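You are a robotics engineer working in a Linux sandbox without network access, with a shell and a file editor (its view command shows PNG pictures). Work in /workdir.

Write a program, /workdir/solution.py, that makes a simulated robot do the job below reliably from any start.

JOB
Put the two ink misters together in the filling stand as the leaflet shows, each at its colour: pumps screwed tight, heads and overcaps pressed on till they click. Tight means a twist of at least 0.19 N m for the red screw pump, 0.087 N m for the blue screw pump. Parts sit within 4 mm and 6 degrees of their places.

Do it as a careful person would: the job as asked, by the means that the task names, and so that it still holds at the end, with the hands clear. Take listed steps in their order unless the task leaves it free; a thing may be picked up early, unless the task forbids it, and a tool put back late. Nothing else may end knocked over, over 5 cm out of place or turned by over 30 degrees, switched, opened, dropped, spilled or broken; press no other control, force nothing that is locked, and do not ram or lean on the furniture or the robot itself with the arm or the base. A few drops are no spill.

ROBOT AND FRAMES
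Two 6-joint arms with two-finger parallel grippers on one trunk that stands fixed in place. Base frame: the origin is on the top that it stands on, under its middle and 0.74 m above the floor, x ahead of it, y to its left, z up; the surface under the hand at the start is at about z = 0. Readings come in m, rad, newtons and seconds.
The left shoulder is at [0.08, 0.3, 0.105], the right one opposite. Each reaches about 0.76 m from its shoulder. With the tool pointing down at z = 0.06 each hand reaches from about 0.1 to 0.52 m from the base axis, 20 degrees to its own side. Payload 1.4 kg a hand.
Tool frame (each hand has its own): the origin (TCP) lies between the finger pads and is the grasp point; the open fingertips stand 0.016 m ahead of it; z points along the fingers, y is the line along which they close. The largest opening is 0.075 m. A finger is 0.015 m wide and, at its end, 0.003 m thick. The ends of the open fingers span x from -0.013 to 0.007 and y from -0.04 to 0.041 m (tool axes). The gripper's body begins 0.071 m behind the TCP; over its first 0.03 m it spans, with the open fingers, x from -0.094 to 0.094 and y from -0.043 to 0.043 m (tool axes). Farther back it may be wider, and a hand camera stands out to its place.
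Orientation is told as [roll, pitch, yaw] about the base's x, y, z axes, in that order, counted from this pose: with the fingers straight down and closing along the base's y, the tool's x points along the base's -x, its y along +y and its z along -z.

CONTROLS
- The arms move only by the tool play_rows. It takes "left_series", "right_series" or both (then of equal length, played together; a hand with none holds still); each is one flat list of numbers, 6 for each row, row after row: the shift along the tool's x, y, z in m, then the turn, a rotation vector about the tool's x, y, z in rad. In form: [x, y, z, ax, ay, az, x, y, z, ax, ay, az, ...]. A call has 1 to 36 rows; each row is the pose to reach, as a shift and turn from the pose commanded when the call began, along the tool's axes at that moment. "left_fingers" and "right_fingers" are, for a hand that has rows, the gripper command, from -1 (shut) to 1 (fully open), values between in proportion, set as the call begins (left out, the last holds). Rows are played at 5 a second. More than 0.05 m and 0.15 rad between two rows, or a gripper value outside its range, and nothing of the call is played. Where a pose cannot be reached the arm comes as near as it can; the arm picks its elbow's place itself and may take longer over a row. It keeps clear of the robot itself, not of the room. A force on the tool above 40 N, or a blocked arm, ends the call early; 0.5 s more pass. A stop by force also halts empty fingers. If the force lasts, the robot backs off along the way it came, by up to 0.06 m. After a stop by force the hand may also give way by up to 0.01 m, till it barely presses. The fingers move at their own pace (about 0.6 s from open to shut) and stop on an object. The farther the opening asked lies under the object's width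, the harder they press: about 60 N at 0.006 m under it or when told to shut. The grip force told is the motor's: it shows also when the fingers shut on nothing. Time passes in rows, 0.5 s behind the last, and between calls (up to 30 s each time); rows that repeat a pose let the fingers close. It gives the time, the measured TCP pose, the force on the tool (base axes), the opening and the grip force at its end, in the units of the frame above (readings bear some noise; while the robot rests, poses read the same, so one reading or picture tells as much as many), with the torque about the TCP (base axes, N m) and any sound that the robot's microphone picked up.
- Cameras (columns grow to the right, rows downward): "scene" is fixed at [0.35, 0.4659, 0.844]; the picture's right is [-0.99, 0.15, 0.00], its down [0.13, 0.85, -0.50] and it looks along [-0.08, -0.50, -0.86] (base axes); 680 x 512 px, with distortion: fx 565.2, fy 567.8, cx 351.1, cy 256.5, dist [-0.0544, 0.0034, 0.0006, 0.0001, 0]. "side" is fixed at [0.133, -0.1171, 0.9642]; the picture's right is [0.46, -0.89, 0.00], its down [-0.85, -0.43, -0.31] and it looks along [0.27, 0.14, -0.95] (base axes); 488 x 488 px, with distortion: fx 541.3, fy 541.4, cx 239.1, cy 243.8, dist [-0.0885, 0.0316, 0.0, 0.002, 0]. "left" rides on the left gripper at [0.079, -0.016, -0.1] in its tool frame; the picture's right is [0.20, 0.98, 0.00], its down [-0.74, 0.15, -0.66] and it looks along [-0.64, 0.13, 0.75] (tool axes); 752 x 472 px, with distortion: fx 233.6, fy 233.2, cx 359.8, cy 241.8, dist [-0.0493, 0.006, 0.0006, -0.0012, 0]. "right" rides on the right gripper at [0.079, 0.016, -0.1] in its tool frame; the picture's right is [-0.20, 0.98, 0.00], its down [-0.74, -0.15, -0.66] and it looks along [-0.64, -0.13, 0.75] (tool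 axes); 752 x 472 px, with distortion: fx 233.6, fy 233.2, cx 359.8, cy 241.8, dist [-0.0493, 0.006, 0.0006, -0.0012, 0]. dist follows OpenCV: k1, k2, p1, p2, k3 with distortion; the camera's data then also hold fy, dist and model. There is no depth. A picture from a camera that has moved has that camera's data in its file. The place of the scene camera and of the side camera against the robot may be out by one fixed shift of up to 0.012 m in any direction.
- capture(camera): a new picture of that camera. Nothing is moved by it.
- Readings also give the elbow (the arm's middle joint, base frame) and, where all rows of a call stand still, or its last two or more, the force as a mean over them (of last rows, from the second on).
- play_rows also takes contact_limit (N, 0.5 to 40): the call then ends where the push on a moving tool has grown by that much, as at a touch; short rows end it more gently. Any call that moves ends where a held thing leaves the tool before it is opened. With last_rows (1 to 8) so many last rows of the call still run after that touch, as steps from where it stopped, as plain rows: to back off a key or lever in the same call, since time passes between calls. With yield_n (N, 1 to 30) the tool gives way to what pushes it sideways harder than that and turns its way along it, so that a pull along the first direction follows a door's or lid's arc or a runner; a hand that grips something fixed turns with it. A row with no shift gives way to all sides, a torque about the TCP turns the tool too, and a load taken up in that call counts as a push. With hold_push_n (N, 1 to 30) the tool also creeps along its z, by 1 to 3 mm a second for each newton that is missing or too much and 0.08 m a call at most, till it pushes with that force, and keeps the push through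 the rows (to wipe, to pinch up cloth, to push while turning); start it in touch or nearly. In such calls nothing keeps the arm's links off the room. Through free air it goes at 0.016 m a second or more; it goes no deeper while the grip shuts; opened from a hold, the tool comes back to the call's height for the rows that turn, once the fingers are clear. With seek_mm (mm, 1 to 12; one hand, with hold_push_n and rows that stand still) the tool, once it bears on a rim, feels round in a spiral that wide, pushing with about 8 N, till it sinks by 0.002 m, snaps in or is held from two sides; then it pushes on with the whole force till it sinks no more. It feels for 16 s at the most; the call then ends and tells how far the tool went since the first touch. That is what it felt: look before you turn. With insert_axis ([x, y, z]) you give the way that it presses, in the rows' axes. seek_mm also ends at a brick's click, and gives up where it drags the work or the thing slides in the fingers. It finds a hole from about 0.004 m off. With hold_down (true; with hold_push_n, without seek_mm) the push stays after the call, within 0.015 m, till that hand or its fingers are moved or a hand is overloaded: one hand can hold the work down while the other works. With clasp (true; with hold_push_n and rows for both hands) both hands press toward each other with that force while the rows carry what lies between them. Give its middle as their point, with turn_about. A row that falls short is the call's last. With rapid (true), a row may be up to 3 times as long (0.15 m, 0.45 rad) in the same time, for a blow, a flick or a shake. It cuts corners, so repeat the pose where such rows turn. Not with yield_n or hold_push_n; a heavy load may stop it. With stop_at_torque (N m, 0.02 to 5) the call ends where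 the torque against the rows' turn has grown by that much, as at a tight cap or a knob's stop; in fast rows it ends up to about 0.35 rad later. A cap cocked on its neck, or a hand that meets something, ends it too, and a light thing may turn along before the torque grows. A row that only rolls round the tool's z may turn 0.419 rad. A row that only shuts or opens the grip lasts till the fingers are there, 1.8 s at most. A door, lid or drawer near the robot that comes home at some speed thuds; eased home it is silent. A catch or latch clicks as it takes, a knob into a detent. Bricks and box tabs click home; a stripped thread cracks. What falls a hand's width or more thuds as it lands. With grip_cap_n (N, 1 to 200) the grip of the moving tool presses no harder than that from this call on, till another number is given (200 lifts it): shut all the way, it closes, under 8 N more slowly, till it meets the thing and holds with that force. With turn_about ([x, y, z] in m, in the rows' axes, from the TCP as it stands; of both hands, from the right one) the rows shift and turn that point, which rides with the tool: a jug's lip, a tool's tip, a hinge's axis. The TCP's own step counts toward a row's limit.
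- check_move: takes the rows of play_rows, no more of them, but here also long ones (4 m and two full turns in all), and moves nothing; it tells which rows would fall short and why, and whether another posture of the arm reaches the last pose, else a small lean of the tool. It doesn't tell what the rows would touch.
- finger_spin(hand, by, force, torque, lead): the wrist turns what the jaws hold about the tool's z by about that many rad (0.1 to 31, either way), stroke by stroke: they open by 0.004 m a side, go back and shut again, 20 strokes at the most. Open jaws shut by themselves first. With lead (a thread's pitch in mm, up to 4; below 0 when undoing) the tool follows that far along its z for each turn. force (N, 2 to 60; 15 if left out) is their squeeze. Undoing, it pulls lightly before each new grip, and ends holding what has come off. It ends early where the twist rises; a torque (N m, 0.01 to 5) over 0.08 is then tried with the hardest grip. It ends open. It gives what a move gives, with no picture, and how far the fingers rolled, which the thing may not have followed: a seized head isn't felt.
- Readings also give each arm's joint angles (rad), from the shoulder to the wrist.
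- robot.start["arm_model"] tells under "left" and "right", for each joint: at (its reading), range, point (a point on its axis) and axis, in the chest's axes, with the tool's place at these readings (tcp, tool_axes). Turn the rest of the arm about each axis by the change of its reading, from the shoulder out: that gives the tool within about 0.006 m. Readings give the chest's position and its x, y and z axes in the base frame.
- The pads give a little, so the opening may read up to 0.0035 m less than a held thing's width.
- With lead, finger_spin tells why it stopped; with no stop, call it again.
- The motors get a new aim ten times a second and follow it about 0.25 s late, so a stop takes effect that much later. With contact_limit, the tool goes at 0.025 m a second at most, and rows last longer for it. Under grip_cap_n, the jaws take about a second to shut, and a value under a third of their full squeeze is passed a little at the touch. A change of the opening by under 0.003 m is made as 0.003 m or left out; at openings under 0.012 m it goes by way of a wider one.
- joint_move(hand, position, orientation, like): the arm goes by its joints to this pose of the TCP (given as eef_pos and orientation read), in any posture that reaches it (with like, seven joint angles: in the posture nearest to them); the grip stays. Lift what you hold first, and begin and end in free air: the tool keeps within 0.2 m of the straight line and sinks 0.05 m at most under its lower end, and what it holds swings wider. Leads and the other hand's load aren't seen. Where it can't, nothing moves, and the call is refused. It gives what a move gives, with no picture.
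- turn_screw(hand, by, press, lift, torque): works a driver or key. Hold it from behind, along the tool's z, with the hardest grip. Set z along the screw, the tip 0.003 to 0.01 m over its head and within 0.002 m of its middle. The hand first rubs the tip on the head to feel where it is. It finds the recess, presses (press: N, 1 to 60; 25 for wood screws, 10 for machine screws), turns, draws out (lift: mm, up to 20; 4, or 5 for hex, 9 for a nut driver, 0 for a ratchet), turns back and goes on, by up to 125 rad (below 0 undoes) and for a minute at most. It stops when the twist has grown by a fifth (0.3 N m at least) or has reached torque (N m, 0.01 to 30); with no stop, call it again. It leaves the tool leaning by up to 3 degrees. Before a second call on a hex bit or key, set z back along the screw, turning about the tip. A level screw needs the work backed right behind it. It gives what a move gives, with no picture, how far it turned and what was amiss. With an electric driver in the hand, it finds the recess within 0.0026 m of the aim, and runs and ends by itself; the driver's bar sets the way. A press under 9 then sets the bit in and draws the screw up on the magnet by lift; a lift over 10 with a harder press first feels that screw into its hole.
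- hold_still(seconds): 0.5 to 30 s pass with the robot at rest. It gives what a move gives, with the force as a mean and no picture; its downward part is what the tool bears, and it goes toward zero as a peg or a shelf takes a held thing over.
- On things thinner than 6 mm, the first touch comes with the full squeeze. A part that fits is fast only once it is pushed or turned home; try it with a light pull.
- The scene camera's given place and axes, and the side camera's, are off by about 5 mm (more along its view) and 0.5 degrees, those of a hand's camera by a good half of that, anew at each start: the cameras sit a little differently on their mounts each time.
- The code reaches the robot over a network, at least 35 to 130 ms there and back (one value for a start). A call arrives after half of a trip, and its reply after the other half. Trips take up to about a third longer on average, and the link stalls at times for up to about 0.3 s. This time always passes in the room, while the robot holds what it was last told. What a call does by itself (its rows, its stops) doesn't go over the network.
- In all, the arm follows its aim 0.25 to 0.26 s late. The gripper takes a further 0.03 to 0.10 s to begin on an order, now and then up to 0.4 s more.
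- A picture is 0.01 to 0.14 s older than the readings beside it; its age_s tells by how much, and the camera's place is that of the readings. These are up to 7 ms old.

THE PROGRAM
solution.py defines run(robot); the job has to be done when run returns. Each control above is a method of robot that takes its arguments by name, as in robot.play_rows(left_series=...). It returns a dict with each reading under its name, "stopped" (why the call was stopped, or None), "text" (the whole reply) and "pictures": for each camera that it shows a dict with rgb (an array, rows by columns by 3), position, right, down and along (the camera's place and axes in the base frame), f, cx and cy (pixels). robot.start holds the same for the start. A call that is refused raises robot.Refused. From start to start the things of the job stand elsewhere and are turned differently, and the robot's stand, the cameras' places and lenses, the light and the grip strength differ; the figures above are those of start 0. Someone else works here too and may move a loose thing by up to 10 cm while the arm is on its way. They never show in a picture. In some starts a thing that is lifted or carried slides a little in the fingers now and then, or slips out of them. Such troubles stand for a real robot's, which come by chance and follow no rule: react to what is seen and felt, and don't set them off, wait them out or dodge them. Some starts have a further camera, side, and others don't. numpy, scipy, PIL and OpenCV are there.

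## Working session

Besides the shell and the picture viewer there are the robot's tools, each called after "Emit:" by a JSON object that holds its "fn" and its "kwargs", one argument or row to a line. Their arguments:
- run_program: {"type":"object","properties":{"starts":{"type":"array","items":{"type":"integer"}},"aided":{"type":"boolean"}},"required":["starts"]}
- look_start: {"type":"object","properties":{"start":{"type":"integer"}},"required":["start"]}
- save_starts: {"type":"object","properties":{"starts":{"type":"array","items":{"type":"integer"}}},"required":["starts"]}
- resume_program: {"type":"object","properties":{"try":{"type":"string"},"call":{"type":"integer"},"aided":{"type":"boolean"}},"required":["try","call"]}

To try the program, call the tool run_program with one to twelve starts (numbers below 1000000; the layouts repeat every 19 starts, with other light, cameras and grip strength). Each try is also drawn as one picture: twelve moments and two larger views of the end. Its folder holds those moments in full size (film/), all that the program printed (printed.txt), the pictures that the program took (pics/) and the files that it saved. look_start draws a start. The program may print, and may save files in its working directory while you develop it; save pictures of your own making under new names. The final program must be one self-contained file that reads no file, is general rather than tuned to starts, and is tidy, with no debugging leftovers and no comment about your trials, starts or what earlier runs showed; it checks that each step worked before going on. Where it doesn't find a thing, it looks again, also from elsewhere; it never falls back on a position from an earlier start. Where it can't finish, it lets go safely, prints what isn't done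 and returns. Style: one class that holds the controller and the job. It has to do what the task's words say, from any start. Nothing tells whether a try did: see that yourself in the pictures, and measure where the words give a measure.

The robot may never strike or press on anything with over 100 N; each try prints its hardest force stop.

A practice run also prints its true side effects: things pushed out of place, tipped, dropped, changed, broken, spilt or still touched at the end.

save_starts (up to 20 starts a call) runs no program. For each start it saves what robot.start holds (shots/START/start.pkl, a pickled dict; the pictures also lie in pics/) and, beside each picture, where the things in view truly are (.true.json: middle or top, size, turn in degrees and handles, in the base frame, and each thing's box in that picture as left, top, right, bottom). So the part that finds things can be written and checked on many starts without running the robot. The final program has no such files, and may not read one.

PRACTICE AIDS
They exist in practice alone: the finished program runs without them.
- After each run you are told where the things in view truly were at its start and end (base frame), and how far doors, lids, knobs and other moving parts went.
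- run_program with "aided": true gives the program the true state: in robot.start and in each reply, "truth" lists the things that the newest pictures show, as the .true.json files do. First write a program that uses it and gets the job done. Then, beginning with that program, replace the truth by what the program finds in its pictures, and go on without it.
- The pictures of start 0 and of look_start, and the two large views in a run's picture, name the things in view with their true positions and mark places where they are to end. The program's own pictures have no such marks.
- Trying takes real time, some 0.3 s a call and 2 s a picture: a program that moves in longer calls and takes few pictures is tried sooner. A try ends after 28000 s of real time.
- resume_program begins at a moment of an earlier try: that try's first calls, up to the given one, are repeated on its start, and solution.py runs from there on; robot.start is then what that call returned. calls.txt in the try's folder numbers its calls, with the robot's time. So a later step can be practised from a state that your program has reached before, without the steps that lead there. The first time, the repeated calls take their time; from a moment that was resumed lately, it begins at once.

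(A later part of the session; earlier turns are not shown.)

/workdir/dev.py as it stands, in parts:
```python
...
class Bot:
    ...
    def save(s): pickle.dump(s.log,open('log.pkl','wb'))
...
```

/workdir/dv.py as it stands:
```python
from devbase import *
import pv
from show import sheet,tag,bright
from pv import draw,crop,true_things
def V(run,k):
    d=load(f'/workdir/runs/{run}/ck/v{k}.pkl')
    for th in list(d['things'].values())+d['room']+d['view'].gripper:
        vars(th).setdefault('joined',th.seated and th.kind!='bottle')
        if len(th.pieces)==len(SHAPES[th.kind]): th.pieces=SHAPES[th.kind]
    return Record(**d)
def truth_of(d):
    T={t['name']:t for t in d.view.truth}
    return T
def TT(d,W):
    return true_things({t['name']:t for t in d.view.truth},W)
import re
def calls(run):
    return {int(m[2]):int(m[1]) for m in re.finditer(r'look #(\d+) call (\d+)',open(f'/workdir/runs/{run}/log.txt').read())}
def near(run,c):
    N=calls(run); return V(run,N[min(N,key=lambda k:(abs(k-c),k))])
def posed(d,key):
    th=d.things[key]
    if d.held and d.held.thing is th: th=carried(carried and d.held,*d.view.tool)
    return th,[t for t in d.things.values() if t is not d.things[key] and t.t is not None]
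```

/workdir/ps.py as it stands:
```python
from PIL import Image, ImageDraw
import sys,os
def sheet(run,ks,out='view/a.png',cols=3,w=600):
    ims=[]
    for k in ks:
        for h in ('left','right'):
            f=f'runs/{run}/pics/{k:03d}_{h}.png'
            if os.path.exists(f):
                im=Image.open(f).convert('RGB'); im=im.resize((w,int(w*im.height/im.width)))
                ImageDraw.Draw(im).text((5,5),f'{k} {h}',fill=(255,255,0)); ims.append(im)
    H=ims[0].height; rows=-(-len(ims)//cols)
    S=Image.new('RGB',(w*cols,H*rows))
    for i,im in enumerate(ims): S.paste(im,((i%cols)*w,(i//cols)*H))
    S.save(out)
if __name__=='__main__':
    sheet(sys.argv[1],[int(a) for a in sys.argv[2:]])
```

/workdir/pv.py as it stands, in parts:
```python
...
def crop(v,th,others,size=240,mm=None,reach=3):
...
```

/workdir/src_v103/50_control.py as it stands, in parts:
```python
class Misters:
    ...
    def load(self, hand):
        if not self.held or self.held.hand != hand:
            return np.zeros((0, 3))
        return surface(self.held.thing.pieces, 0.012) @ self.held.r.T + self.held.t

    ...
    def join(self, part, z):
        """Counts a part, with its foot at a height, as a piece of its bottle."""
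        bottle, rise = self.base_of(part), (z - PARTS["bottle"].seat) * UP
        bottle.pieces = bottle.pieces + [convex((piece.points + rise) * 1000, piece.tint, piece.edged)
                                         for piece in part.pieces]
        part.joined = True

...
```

View /workdir/view/a.png

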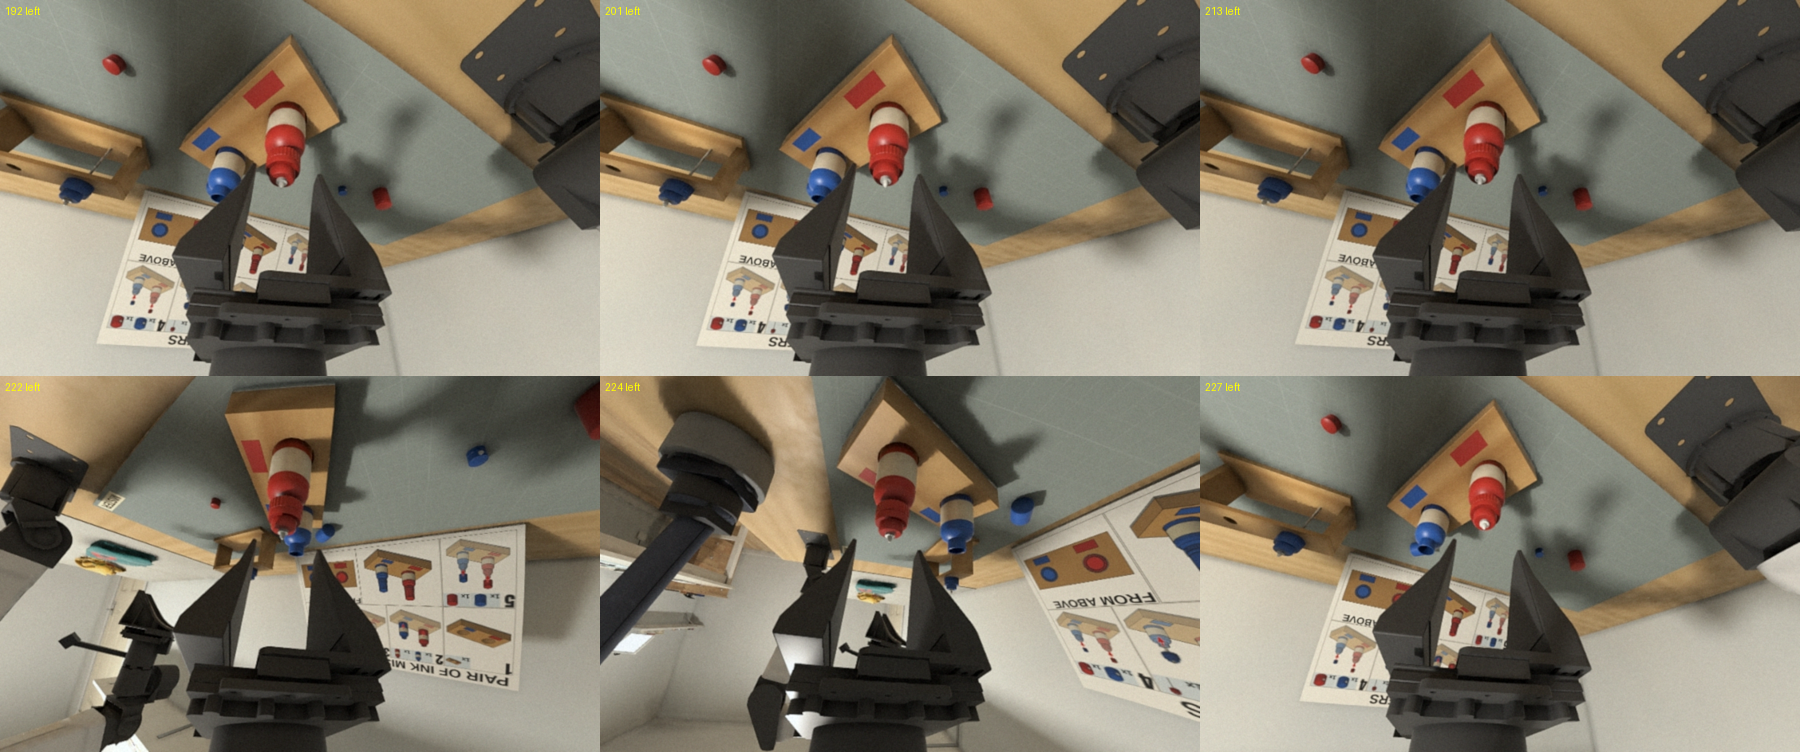

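View /workdir/view/b.png

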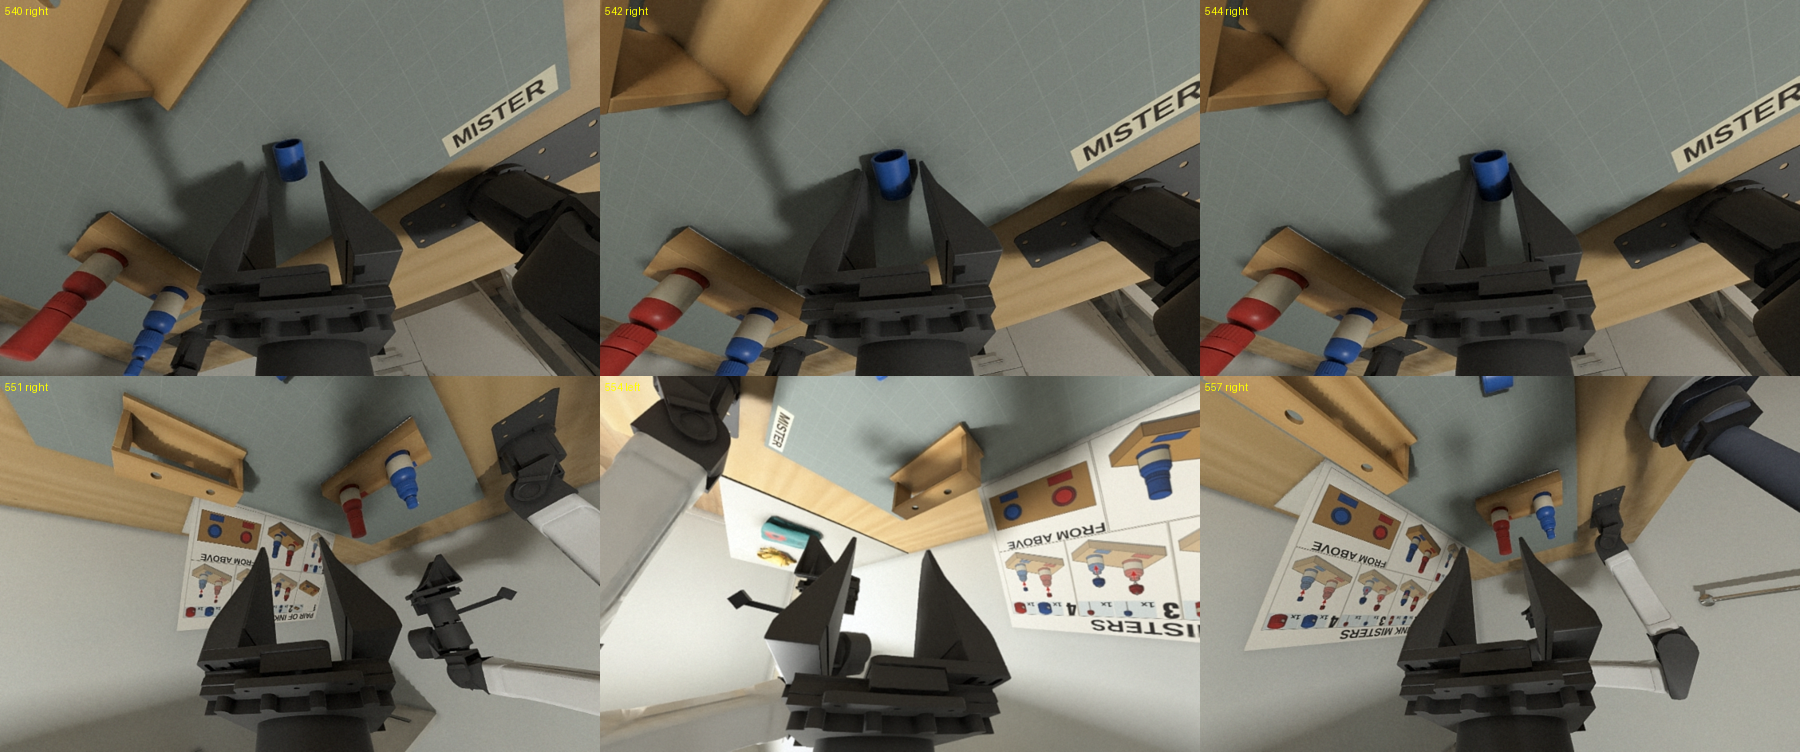

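View /workdir/view/c.png

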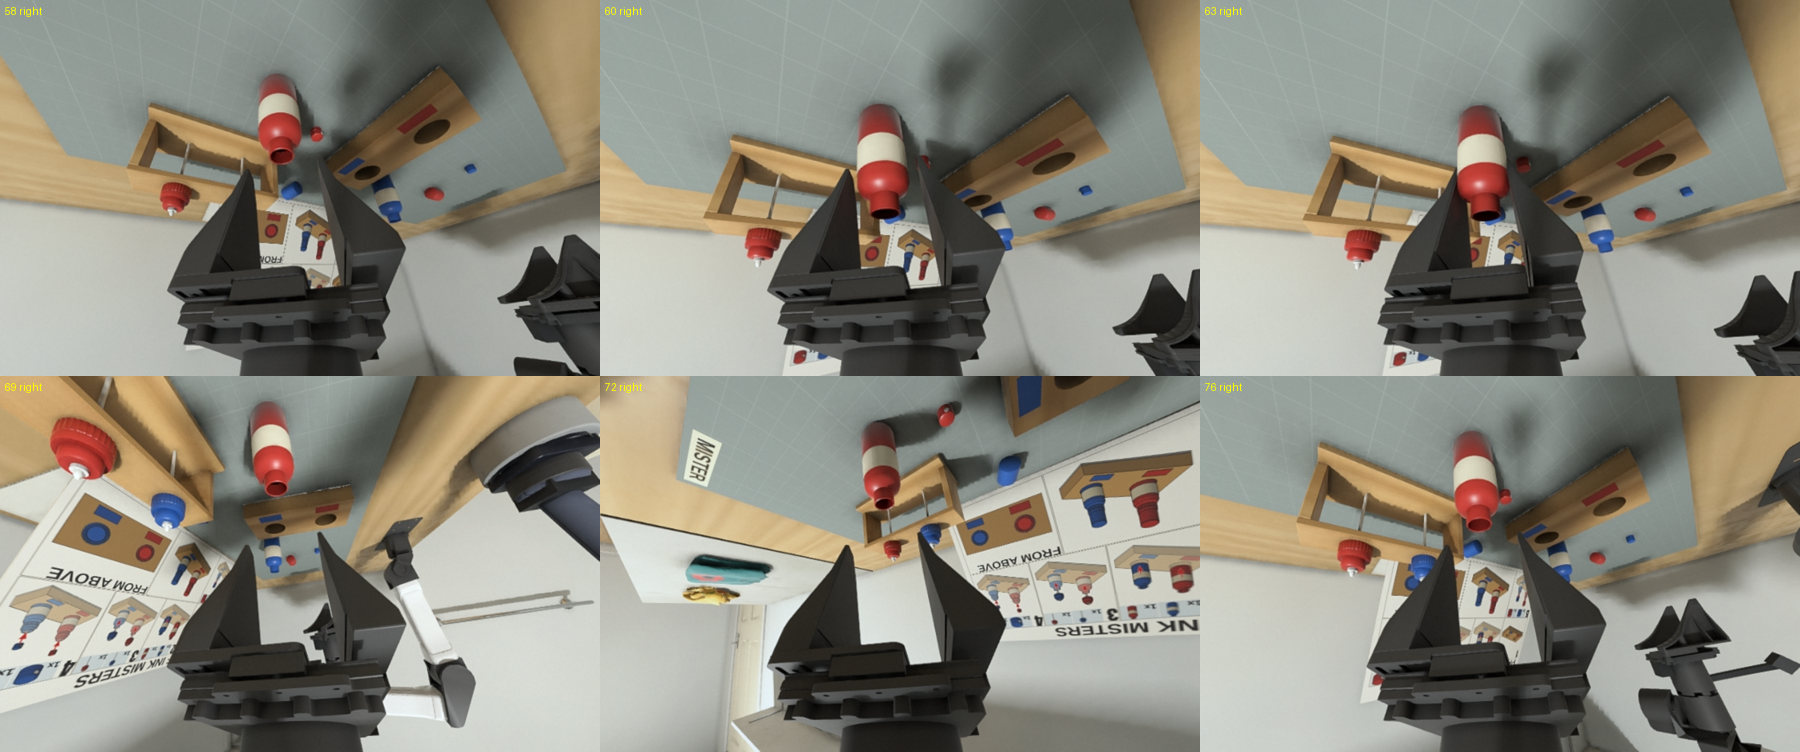

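View /workdir/view/d.png

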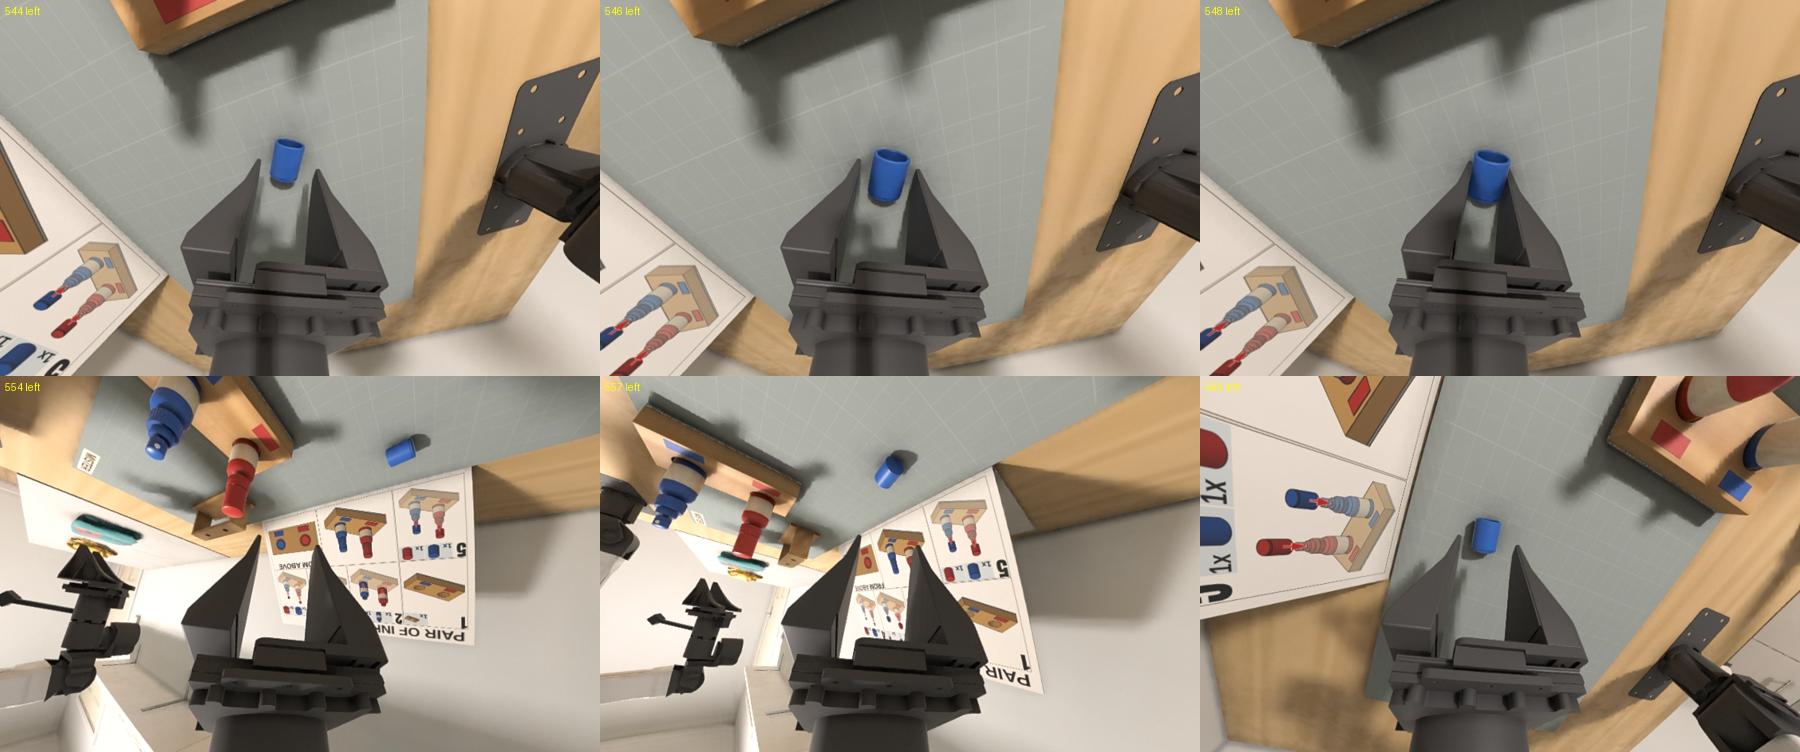

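```bash
cd /workdir && cat > /tmp/heads.py <<'E'
import sys,glob,json,os
sys.path.insert(0,'/workdir')
import numpy as np
from PIL import Image, ImageDraw
runs={'103_start88':[(0.256,0.116),(0.34,0.086)],'104_start91':[(0.334,0.044),(0.334,-0.045)],'104_start93':[(0.3,0.076),(0.21,0.084)],'104_start94':[(0.335,0.096),(0.334,0.005)]}
for run,ps in runs.items():
    fs=sorted(glob.glob(f'/workdir/runs/{run}/pics/*.json'),key=lambda f:int(os.path.basename(f).split('_')[0]))
    out=[]
    for f in fs[-75:]:
        j=json.load(open(f)); t=np.array(j['position'])
        s=''
        for n,(x,y) in zip('RB',ps):
            d=np.array([x,y,0.121])-t
            c=np.array([d@j['right'],d@j['down'],d@j['along']])
            if c[2]>0.03 and np.linalg.norm(d)<0.19 and abs(c[0]/c[2])<0.15: s+=n
        out.append(os.path.basename(f).split('_')[0]+s)
    print(run,' '.join(out))
E
python3 /tmp/heads.py
```

```text
103_start88 787R 789R 791R 795R 799R 801R 803R 807 810 816R 818 823 826 828 830 832 835R 840R 842R 844R 846R 852R 855 858 860 862 864 867RB 873B 877RB 879B 886RB 888 891 895 897 899 902R 908R 910R 911R 915R 917R 920R 923R 928R 932R 936R 944R 947 951 953 955 957 961 965 970 972 975 979 981 983 987B 990B 992B 993B 998B 1001B 1003B 1006B 1009RB 1013B 1016B 1020RB 1029RB
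104_start91 233R 246R 252 255 257 259 263B 266B 268B 269B 275B 279B 284B 288B 291B 294B 304B 314B 323B 333B 342B 353B 365B 369 374 376 378 381R 386R 391R 393R 400R 404R 408R 410 413 416B 421B 423B 430B 434 439 441 443 446R 450R 454R 456R 457R 461R 463R 466R 469R 475R 482R 485 489 495 497 499 501 503 505 508B 513B 517B 519B 520B 525B 529B 531B 534B 537B 540B 548B
104_start93 411R 416 419 421 423 426B 430B 432B 434 442B 445 448 450 452 455R 464R 466R 467R 474R 482R 485R 487R 490R 493R 497R 505R 509 513 515 517 520 525 530 533 537 540 542 544 551 554 557 560 562 564 566 568 570 572 574 577 579 581 583 585 587 589 592 594 596 599 603 605 607 610B 614B 617B 619B 620B 624B 628B 630B 633B 636B 641B 647B
104_start94 249 254 257 259 262B 268B 270B 271B 275B 279B 283B 286B 296B 308B 320B 329B 341B 353B 365B 370 376 378 380 382 385R 390R 395R 399R 401R 407R 410 415 417 419 422B 427B 432B 434B 442B 445 448 450 452 455R 464R 471R 473R 474R 482R 489R 497R 499R 502R 505R 510R 517R 519 522 526 529 533 535 537 539 542B 548B 550B 551B 554B 556B 558B 561B 564B 567B 573B
```

```bash
cd /workdir && python3 - <<'E'
import glob
from PIL import Image, ImageDraw
items=[('103_start88',[902,987]),('104_start91',[446,508]),('104_start93',[455,610]),('104_start94',[455,542])]
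tiles=[]
for run,ks in items:
    for k in ks:
        f=glob.glob(f'runs/{run}/pics/{k:03d}_*.png')[0]
        im=Image.open(f).convert('RGB').crop((250,40,470,260)).resize((440,440),Image.LANCZOS)
        im=im.point(lambda v:min(255,int(255*(v/255)**0.75)))
        ImageDraw.Draw(im).text((3,3),f'{run} {k}',fill='yellow'); tiles.append(im)
s=Image.new('RGB',(4*440,2*440))
for i,t in enumerate(tiles): s.paste(t,(i//2*440,i%2*440))
s.save('view/a.png')
# end views
runs=[f'103_start{n}' for n in range(86,91)]+[f'104_start{n}' for n in range(91,96)]
s=Image.new('RGB',(4*480,3*300))
for i,r in enumerate(runs):
    f=sorted(glob.glob(f'runs/{r}/film/*.png'))[-1]
    im=Image.open(f).convert('RGB').resize((480,300),Image.LANCZOS); ImageDraw.Draw(im).text((3,3),r,fill='yellow')
    s.paste(im,(i%4*480,i//4*300))
s.save('view/b.png')
E
```

```text
(no output)
```

View /workdir/view/a.png

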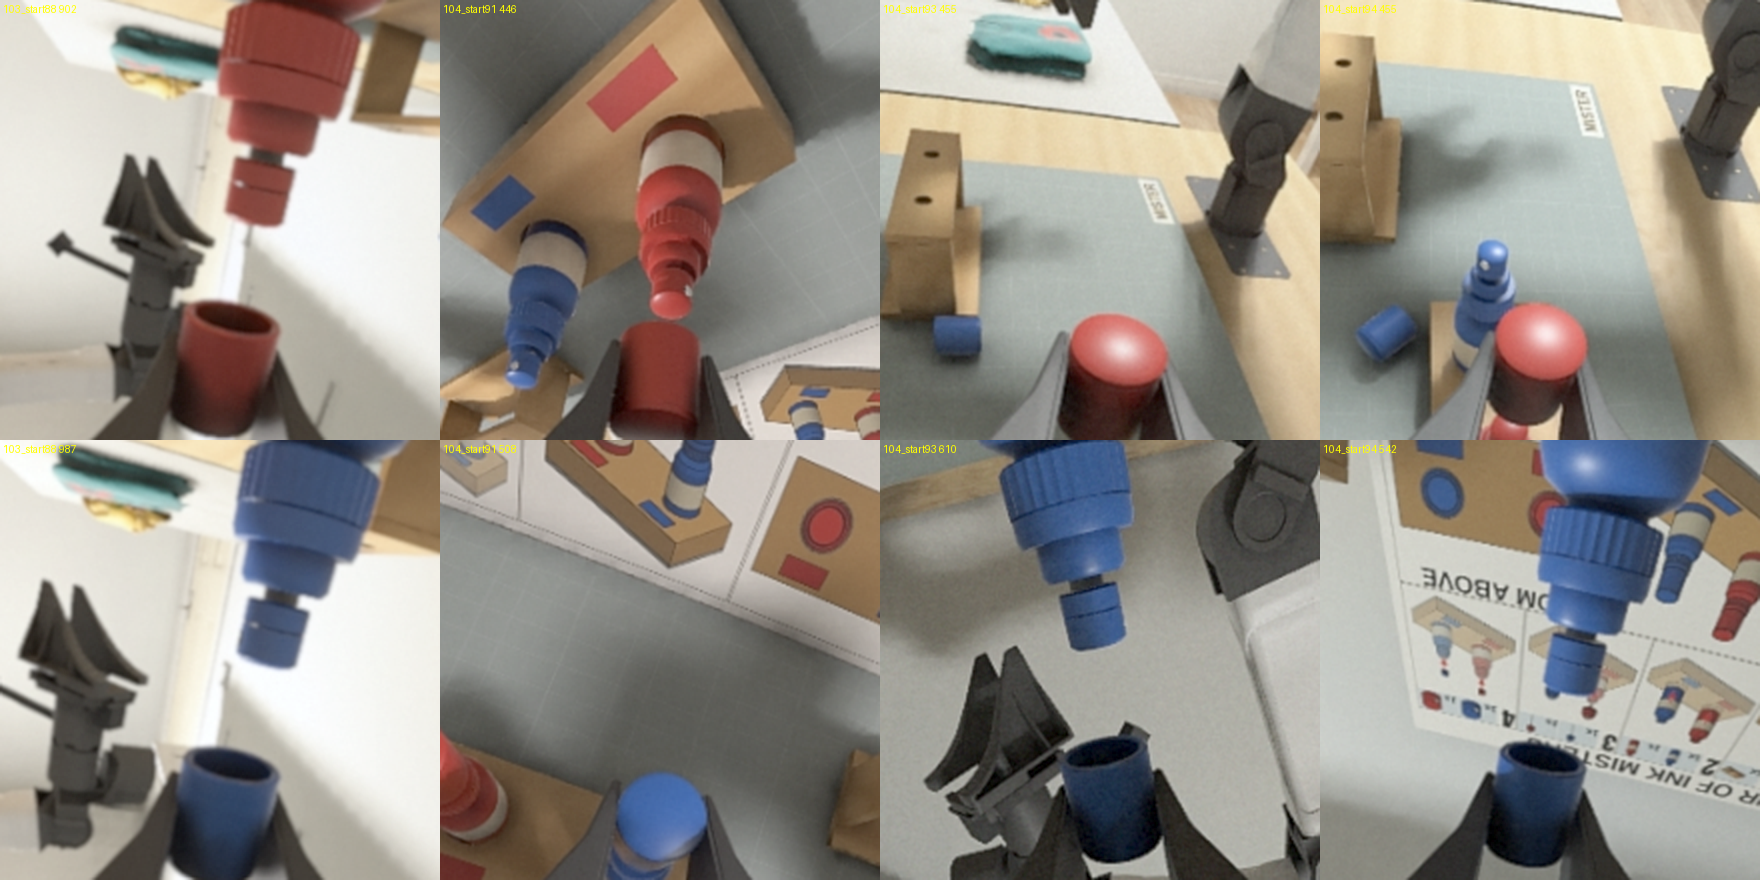

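View /workdir/view/b.png

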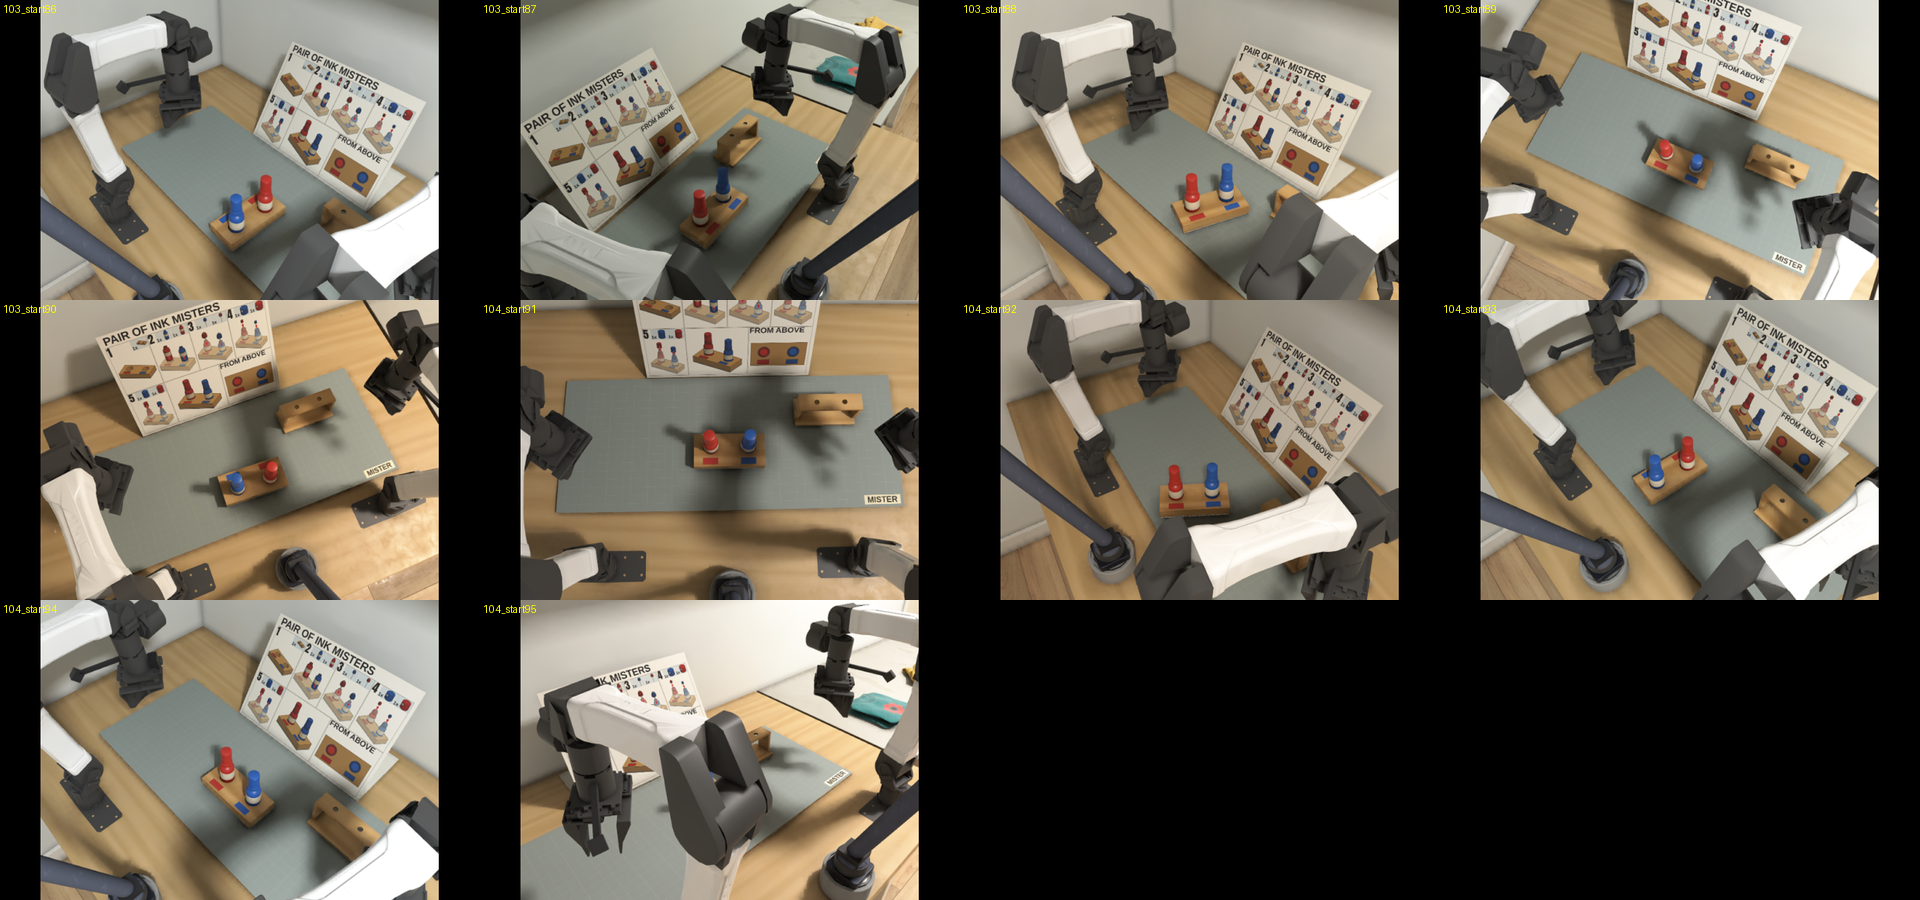

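```bash
cd /workdir && cat replay.py; cat py; python3 - <<'E'
from ps import sheet
import glob,os
ks=sorted(int(os.path.basename(f).split('_')[0]) for f in glob.glob('runs/103_start88/pics/*.png'))
ks=[k for k in ks if k>48]
print(len(ks))
sheet('103_start88',ks[:300:5],'view/a.png',cols=8,w=250)
E
```

```text
"""offline replay of a try's pictures through the perception"""
from dv import *
import json,glob
from PIL import Image
class Fake:
    class Refused(Exception): pass
    def __init__(s,start): s.start=pickle.load(open(f'/workdir/shots/{start}/start.pkl','rb'))
class Replay(M.Misters):
    def __init__(s,run,start):
        super().__init__(Fake(start)); s.run=run
        s.files=[f for f in sorted(glob.glob(f'/workdir/runs/{run}/pics/*.png')) if not os.path.basename(f).startswith('000')]
        s.mounts={}; s.qs={}
        for h in HANDS:
            v=make_view(s.robot.start['pictures'][h],1); p,r=M.Misters.read_pose(s,h); s.mounts[h]=((v.t-p)@r,r.T@v.r); s.qs[h]=M.Misters.joints(s,h)
        s.ready=True
    def read_pose(s,h): return s.poses[h] if hasattr(s,'ready') else super().read_pose(h)
    def joints(s,h): return s.qs[h] if hasattr(s,'ready') else super().joints(h)
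    def call(s,name,camera): return dict(pictures={camera:s.pic})
    def feed(s,f,opening=0.075,free=True):
        h=f.split('_')[-1][:-4]; d=json.load(open(f[:-3]+'json')); d['rgb']=np.array(Image.open(f).convert('RGB')); s.pic=d
        v=make_view(d,1); mt,mr=s.mounts[h]; r=v.r@mr.T; p=v.t-r@mt; s.poses={h:(p,r)}
        q=solve_joints(s.arms[h],p,r,model=chain,rounds=40)[0]; s.arms[h].play=np.tanh((q-s.qs[h])/0.02); s.qs[h]=q
        s.now[h+'_opening']=opening
        v=s.look(h,free); v.file=os.path.basename(f); return v
def W(th): return '%s %s t%.1f'%(name_of(th),th.t*1000,np.degrees(np.arccos(np.clip(th.r[2,2],-1,1))))
PYTHONPATH=/workdir:$PYTHONPATH exec python3 "$@"
307
```

View /workdir/view/a.png

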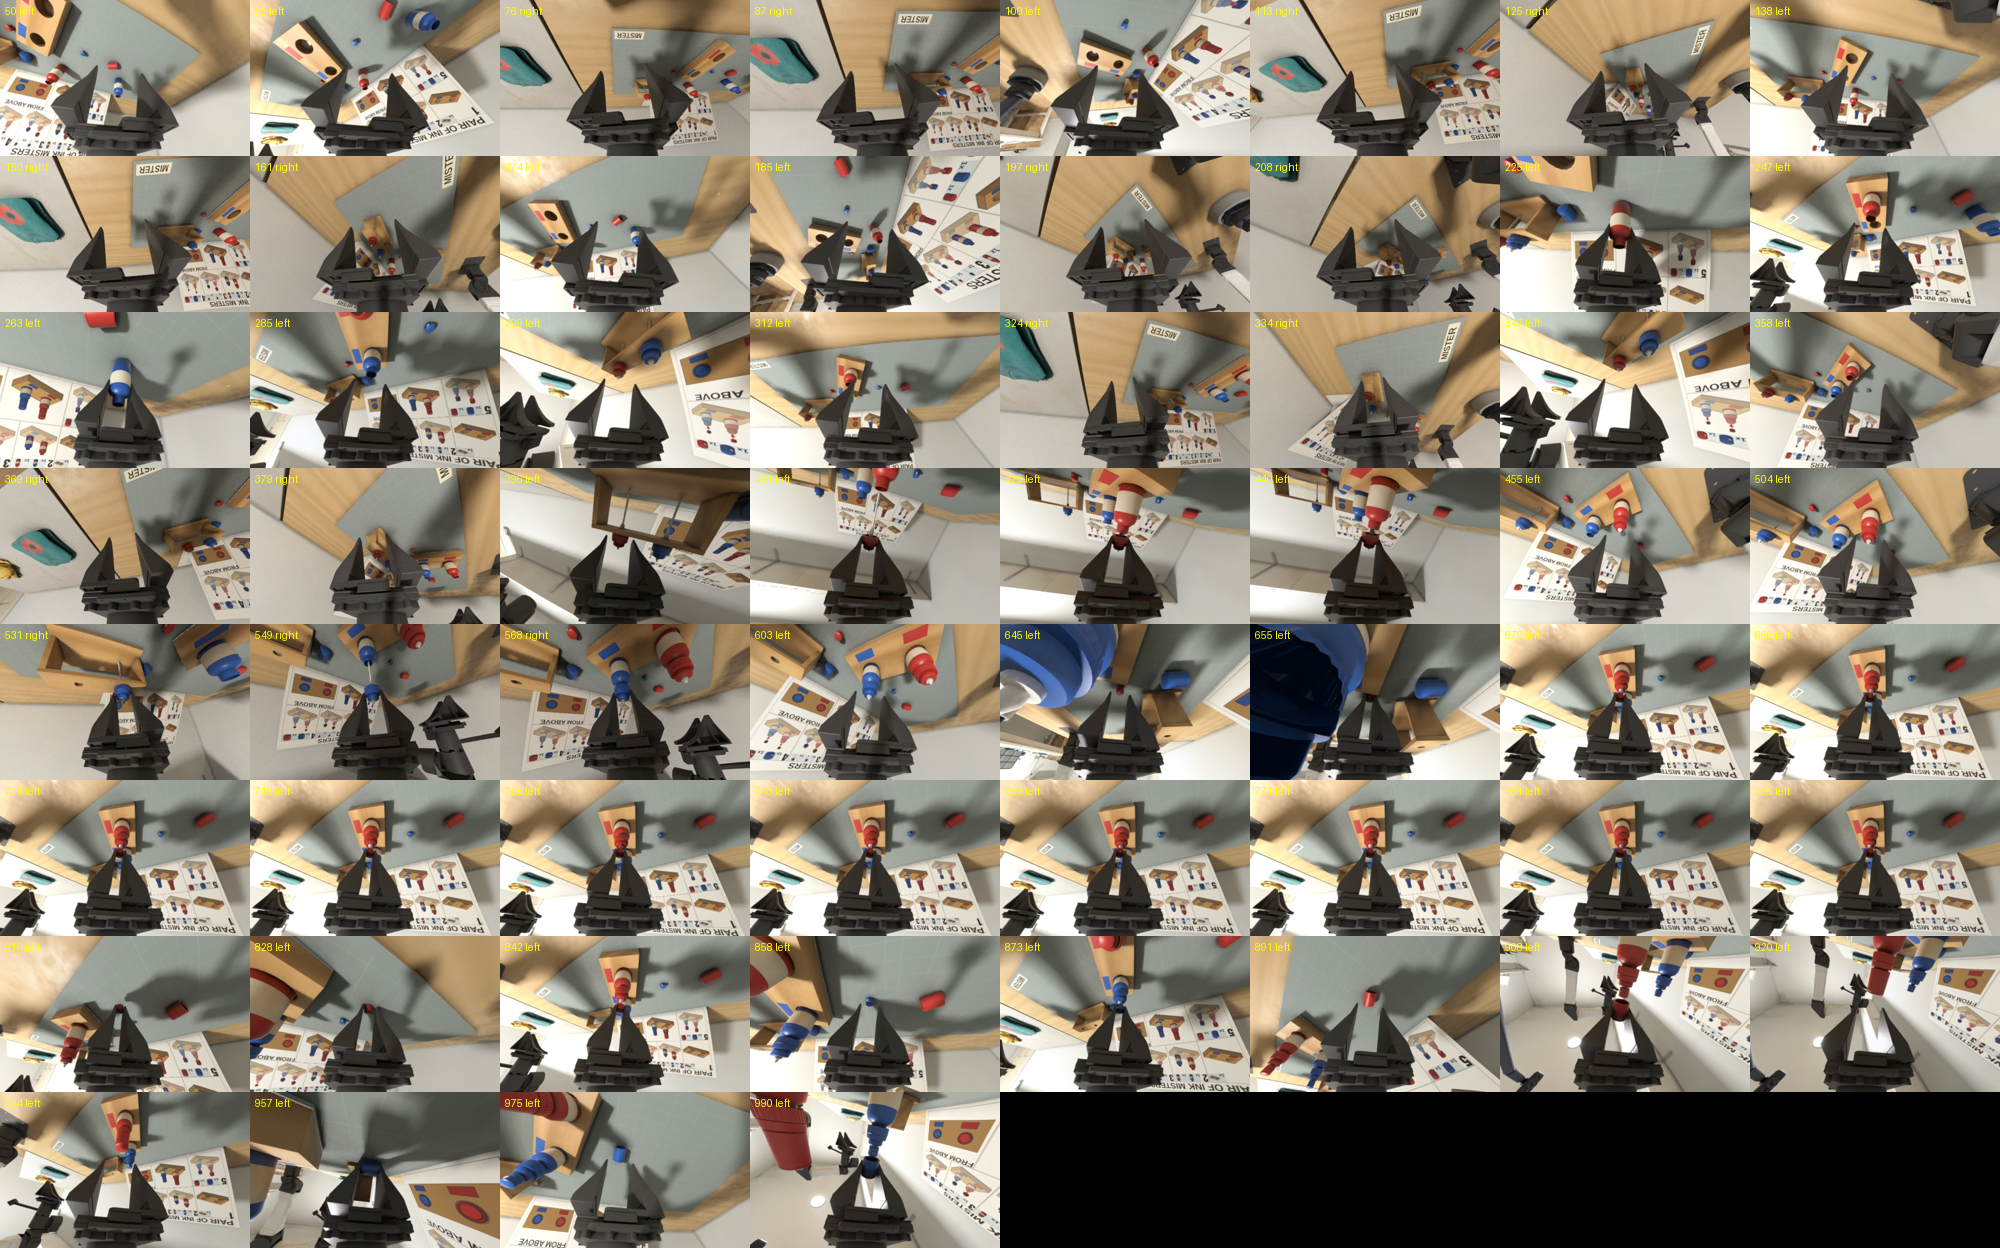

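Emit:
{"fn": "save_starts", "kwargs": {
  "starts": [88,92]
}}

```text
shots/88: start.pkl, pics/000_scene.true.json, pics/000_right.true.json, pics/000_left.true.json, pics/000_side.true.json
shots/92: start.pkl, pics/000_scene.true.json, pics/000_right.true.json, pics/000_left.true.json, pics/000_side.true.json
```

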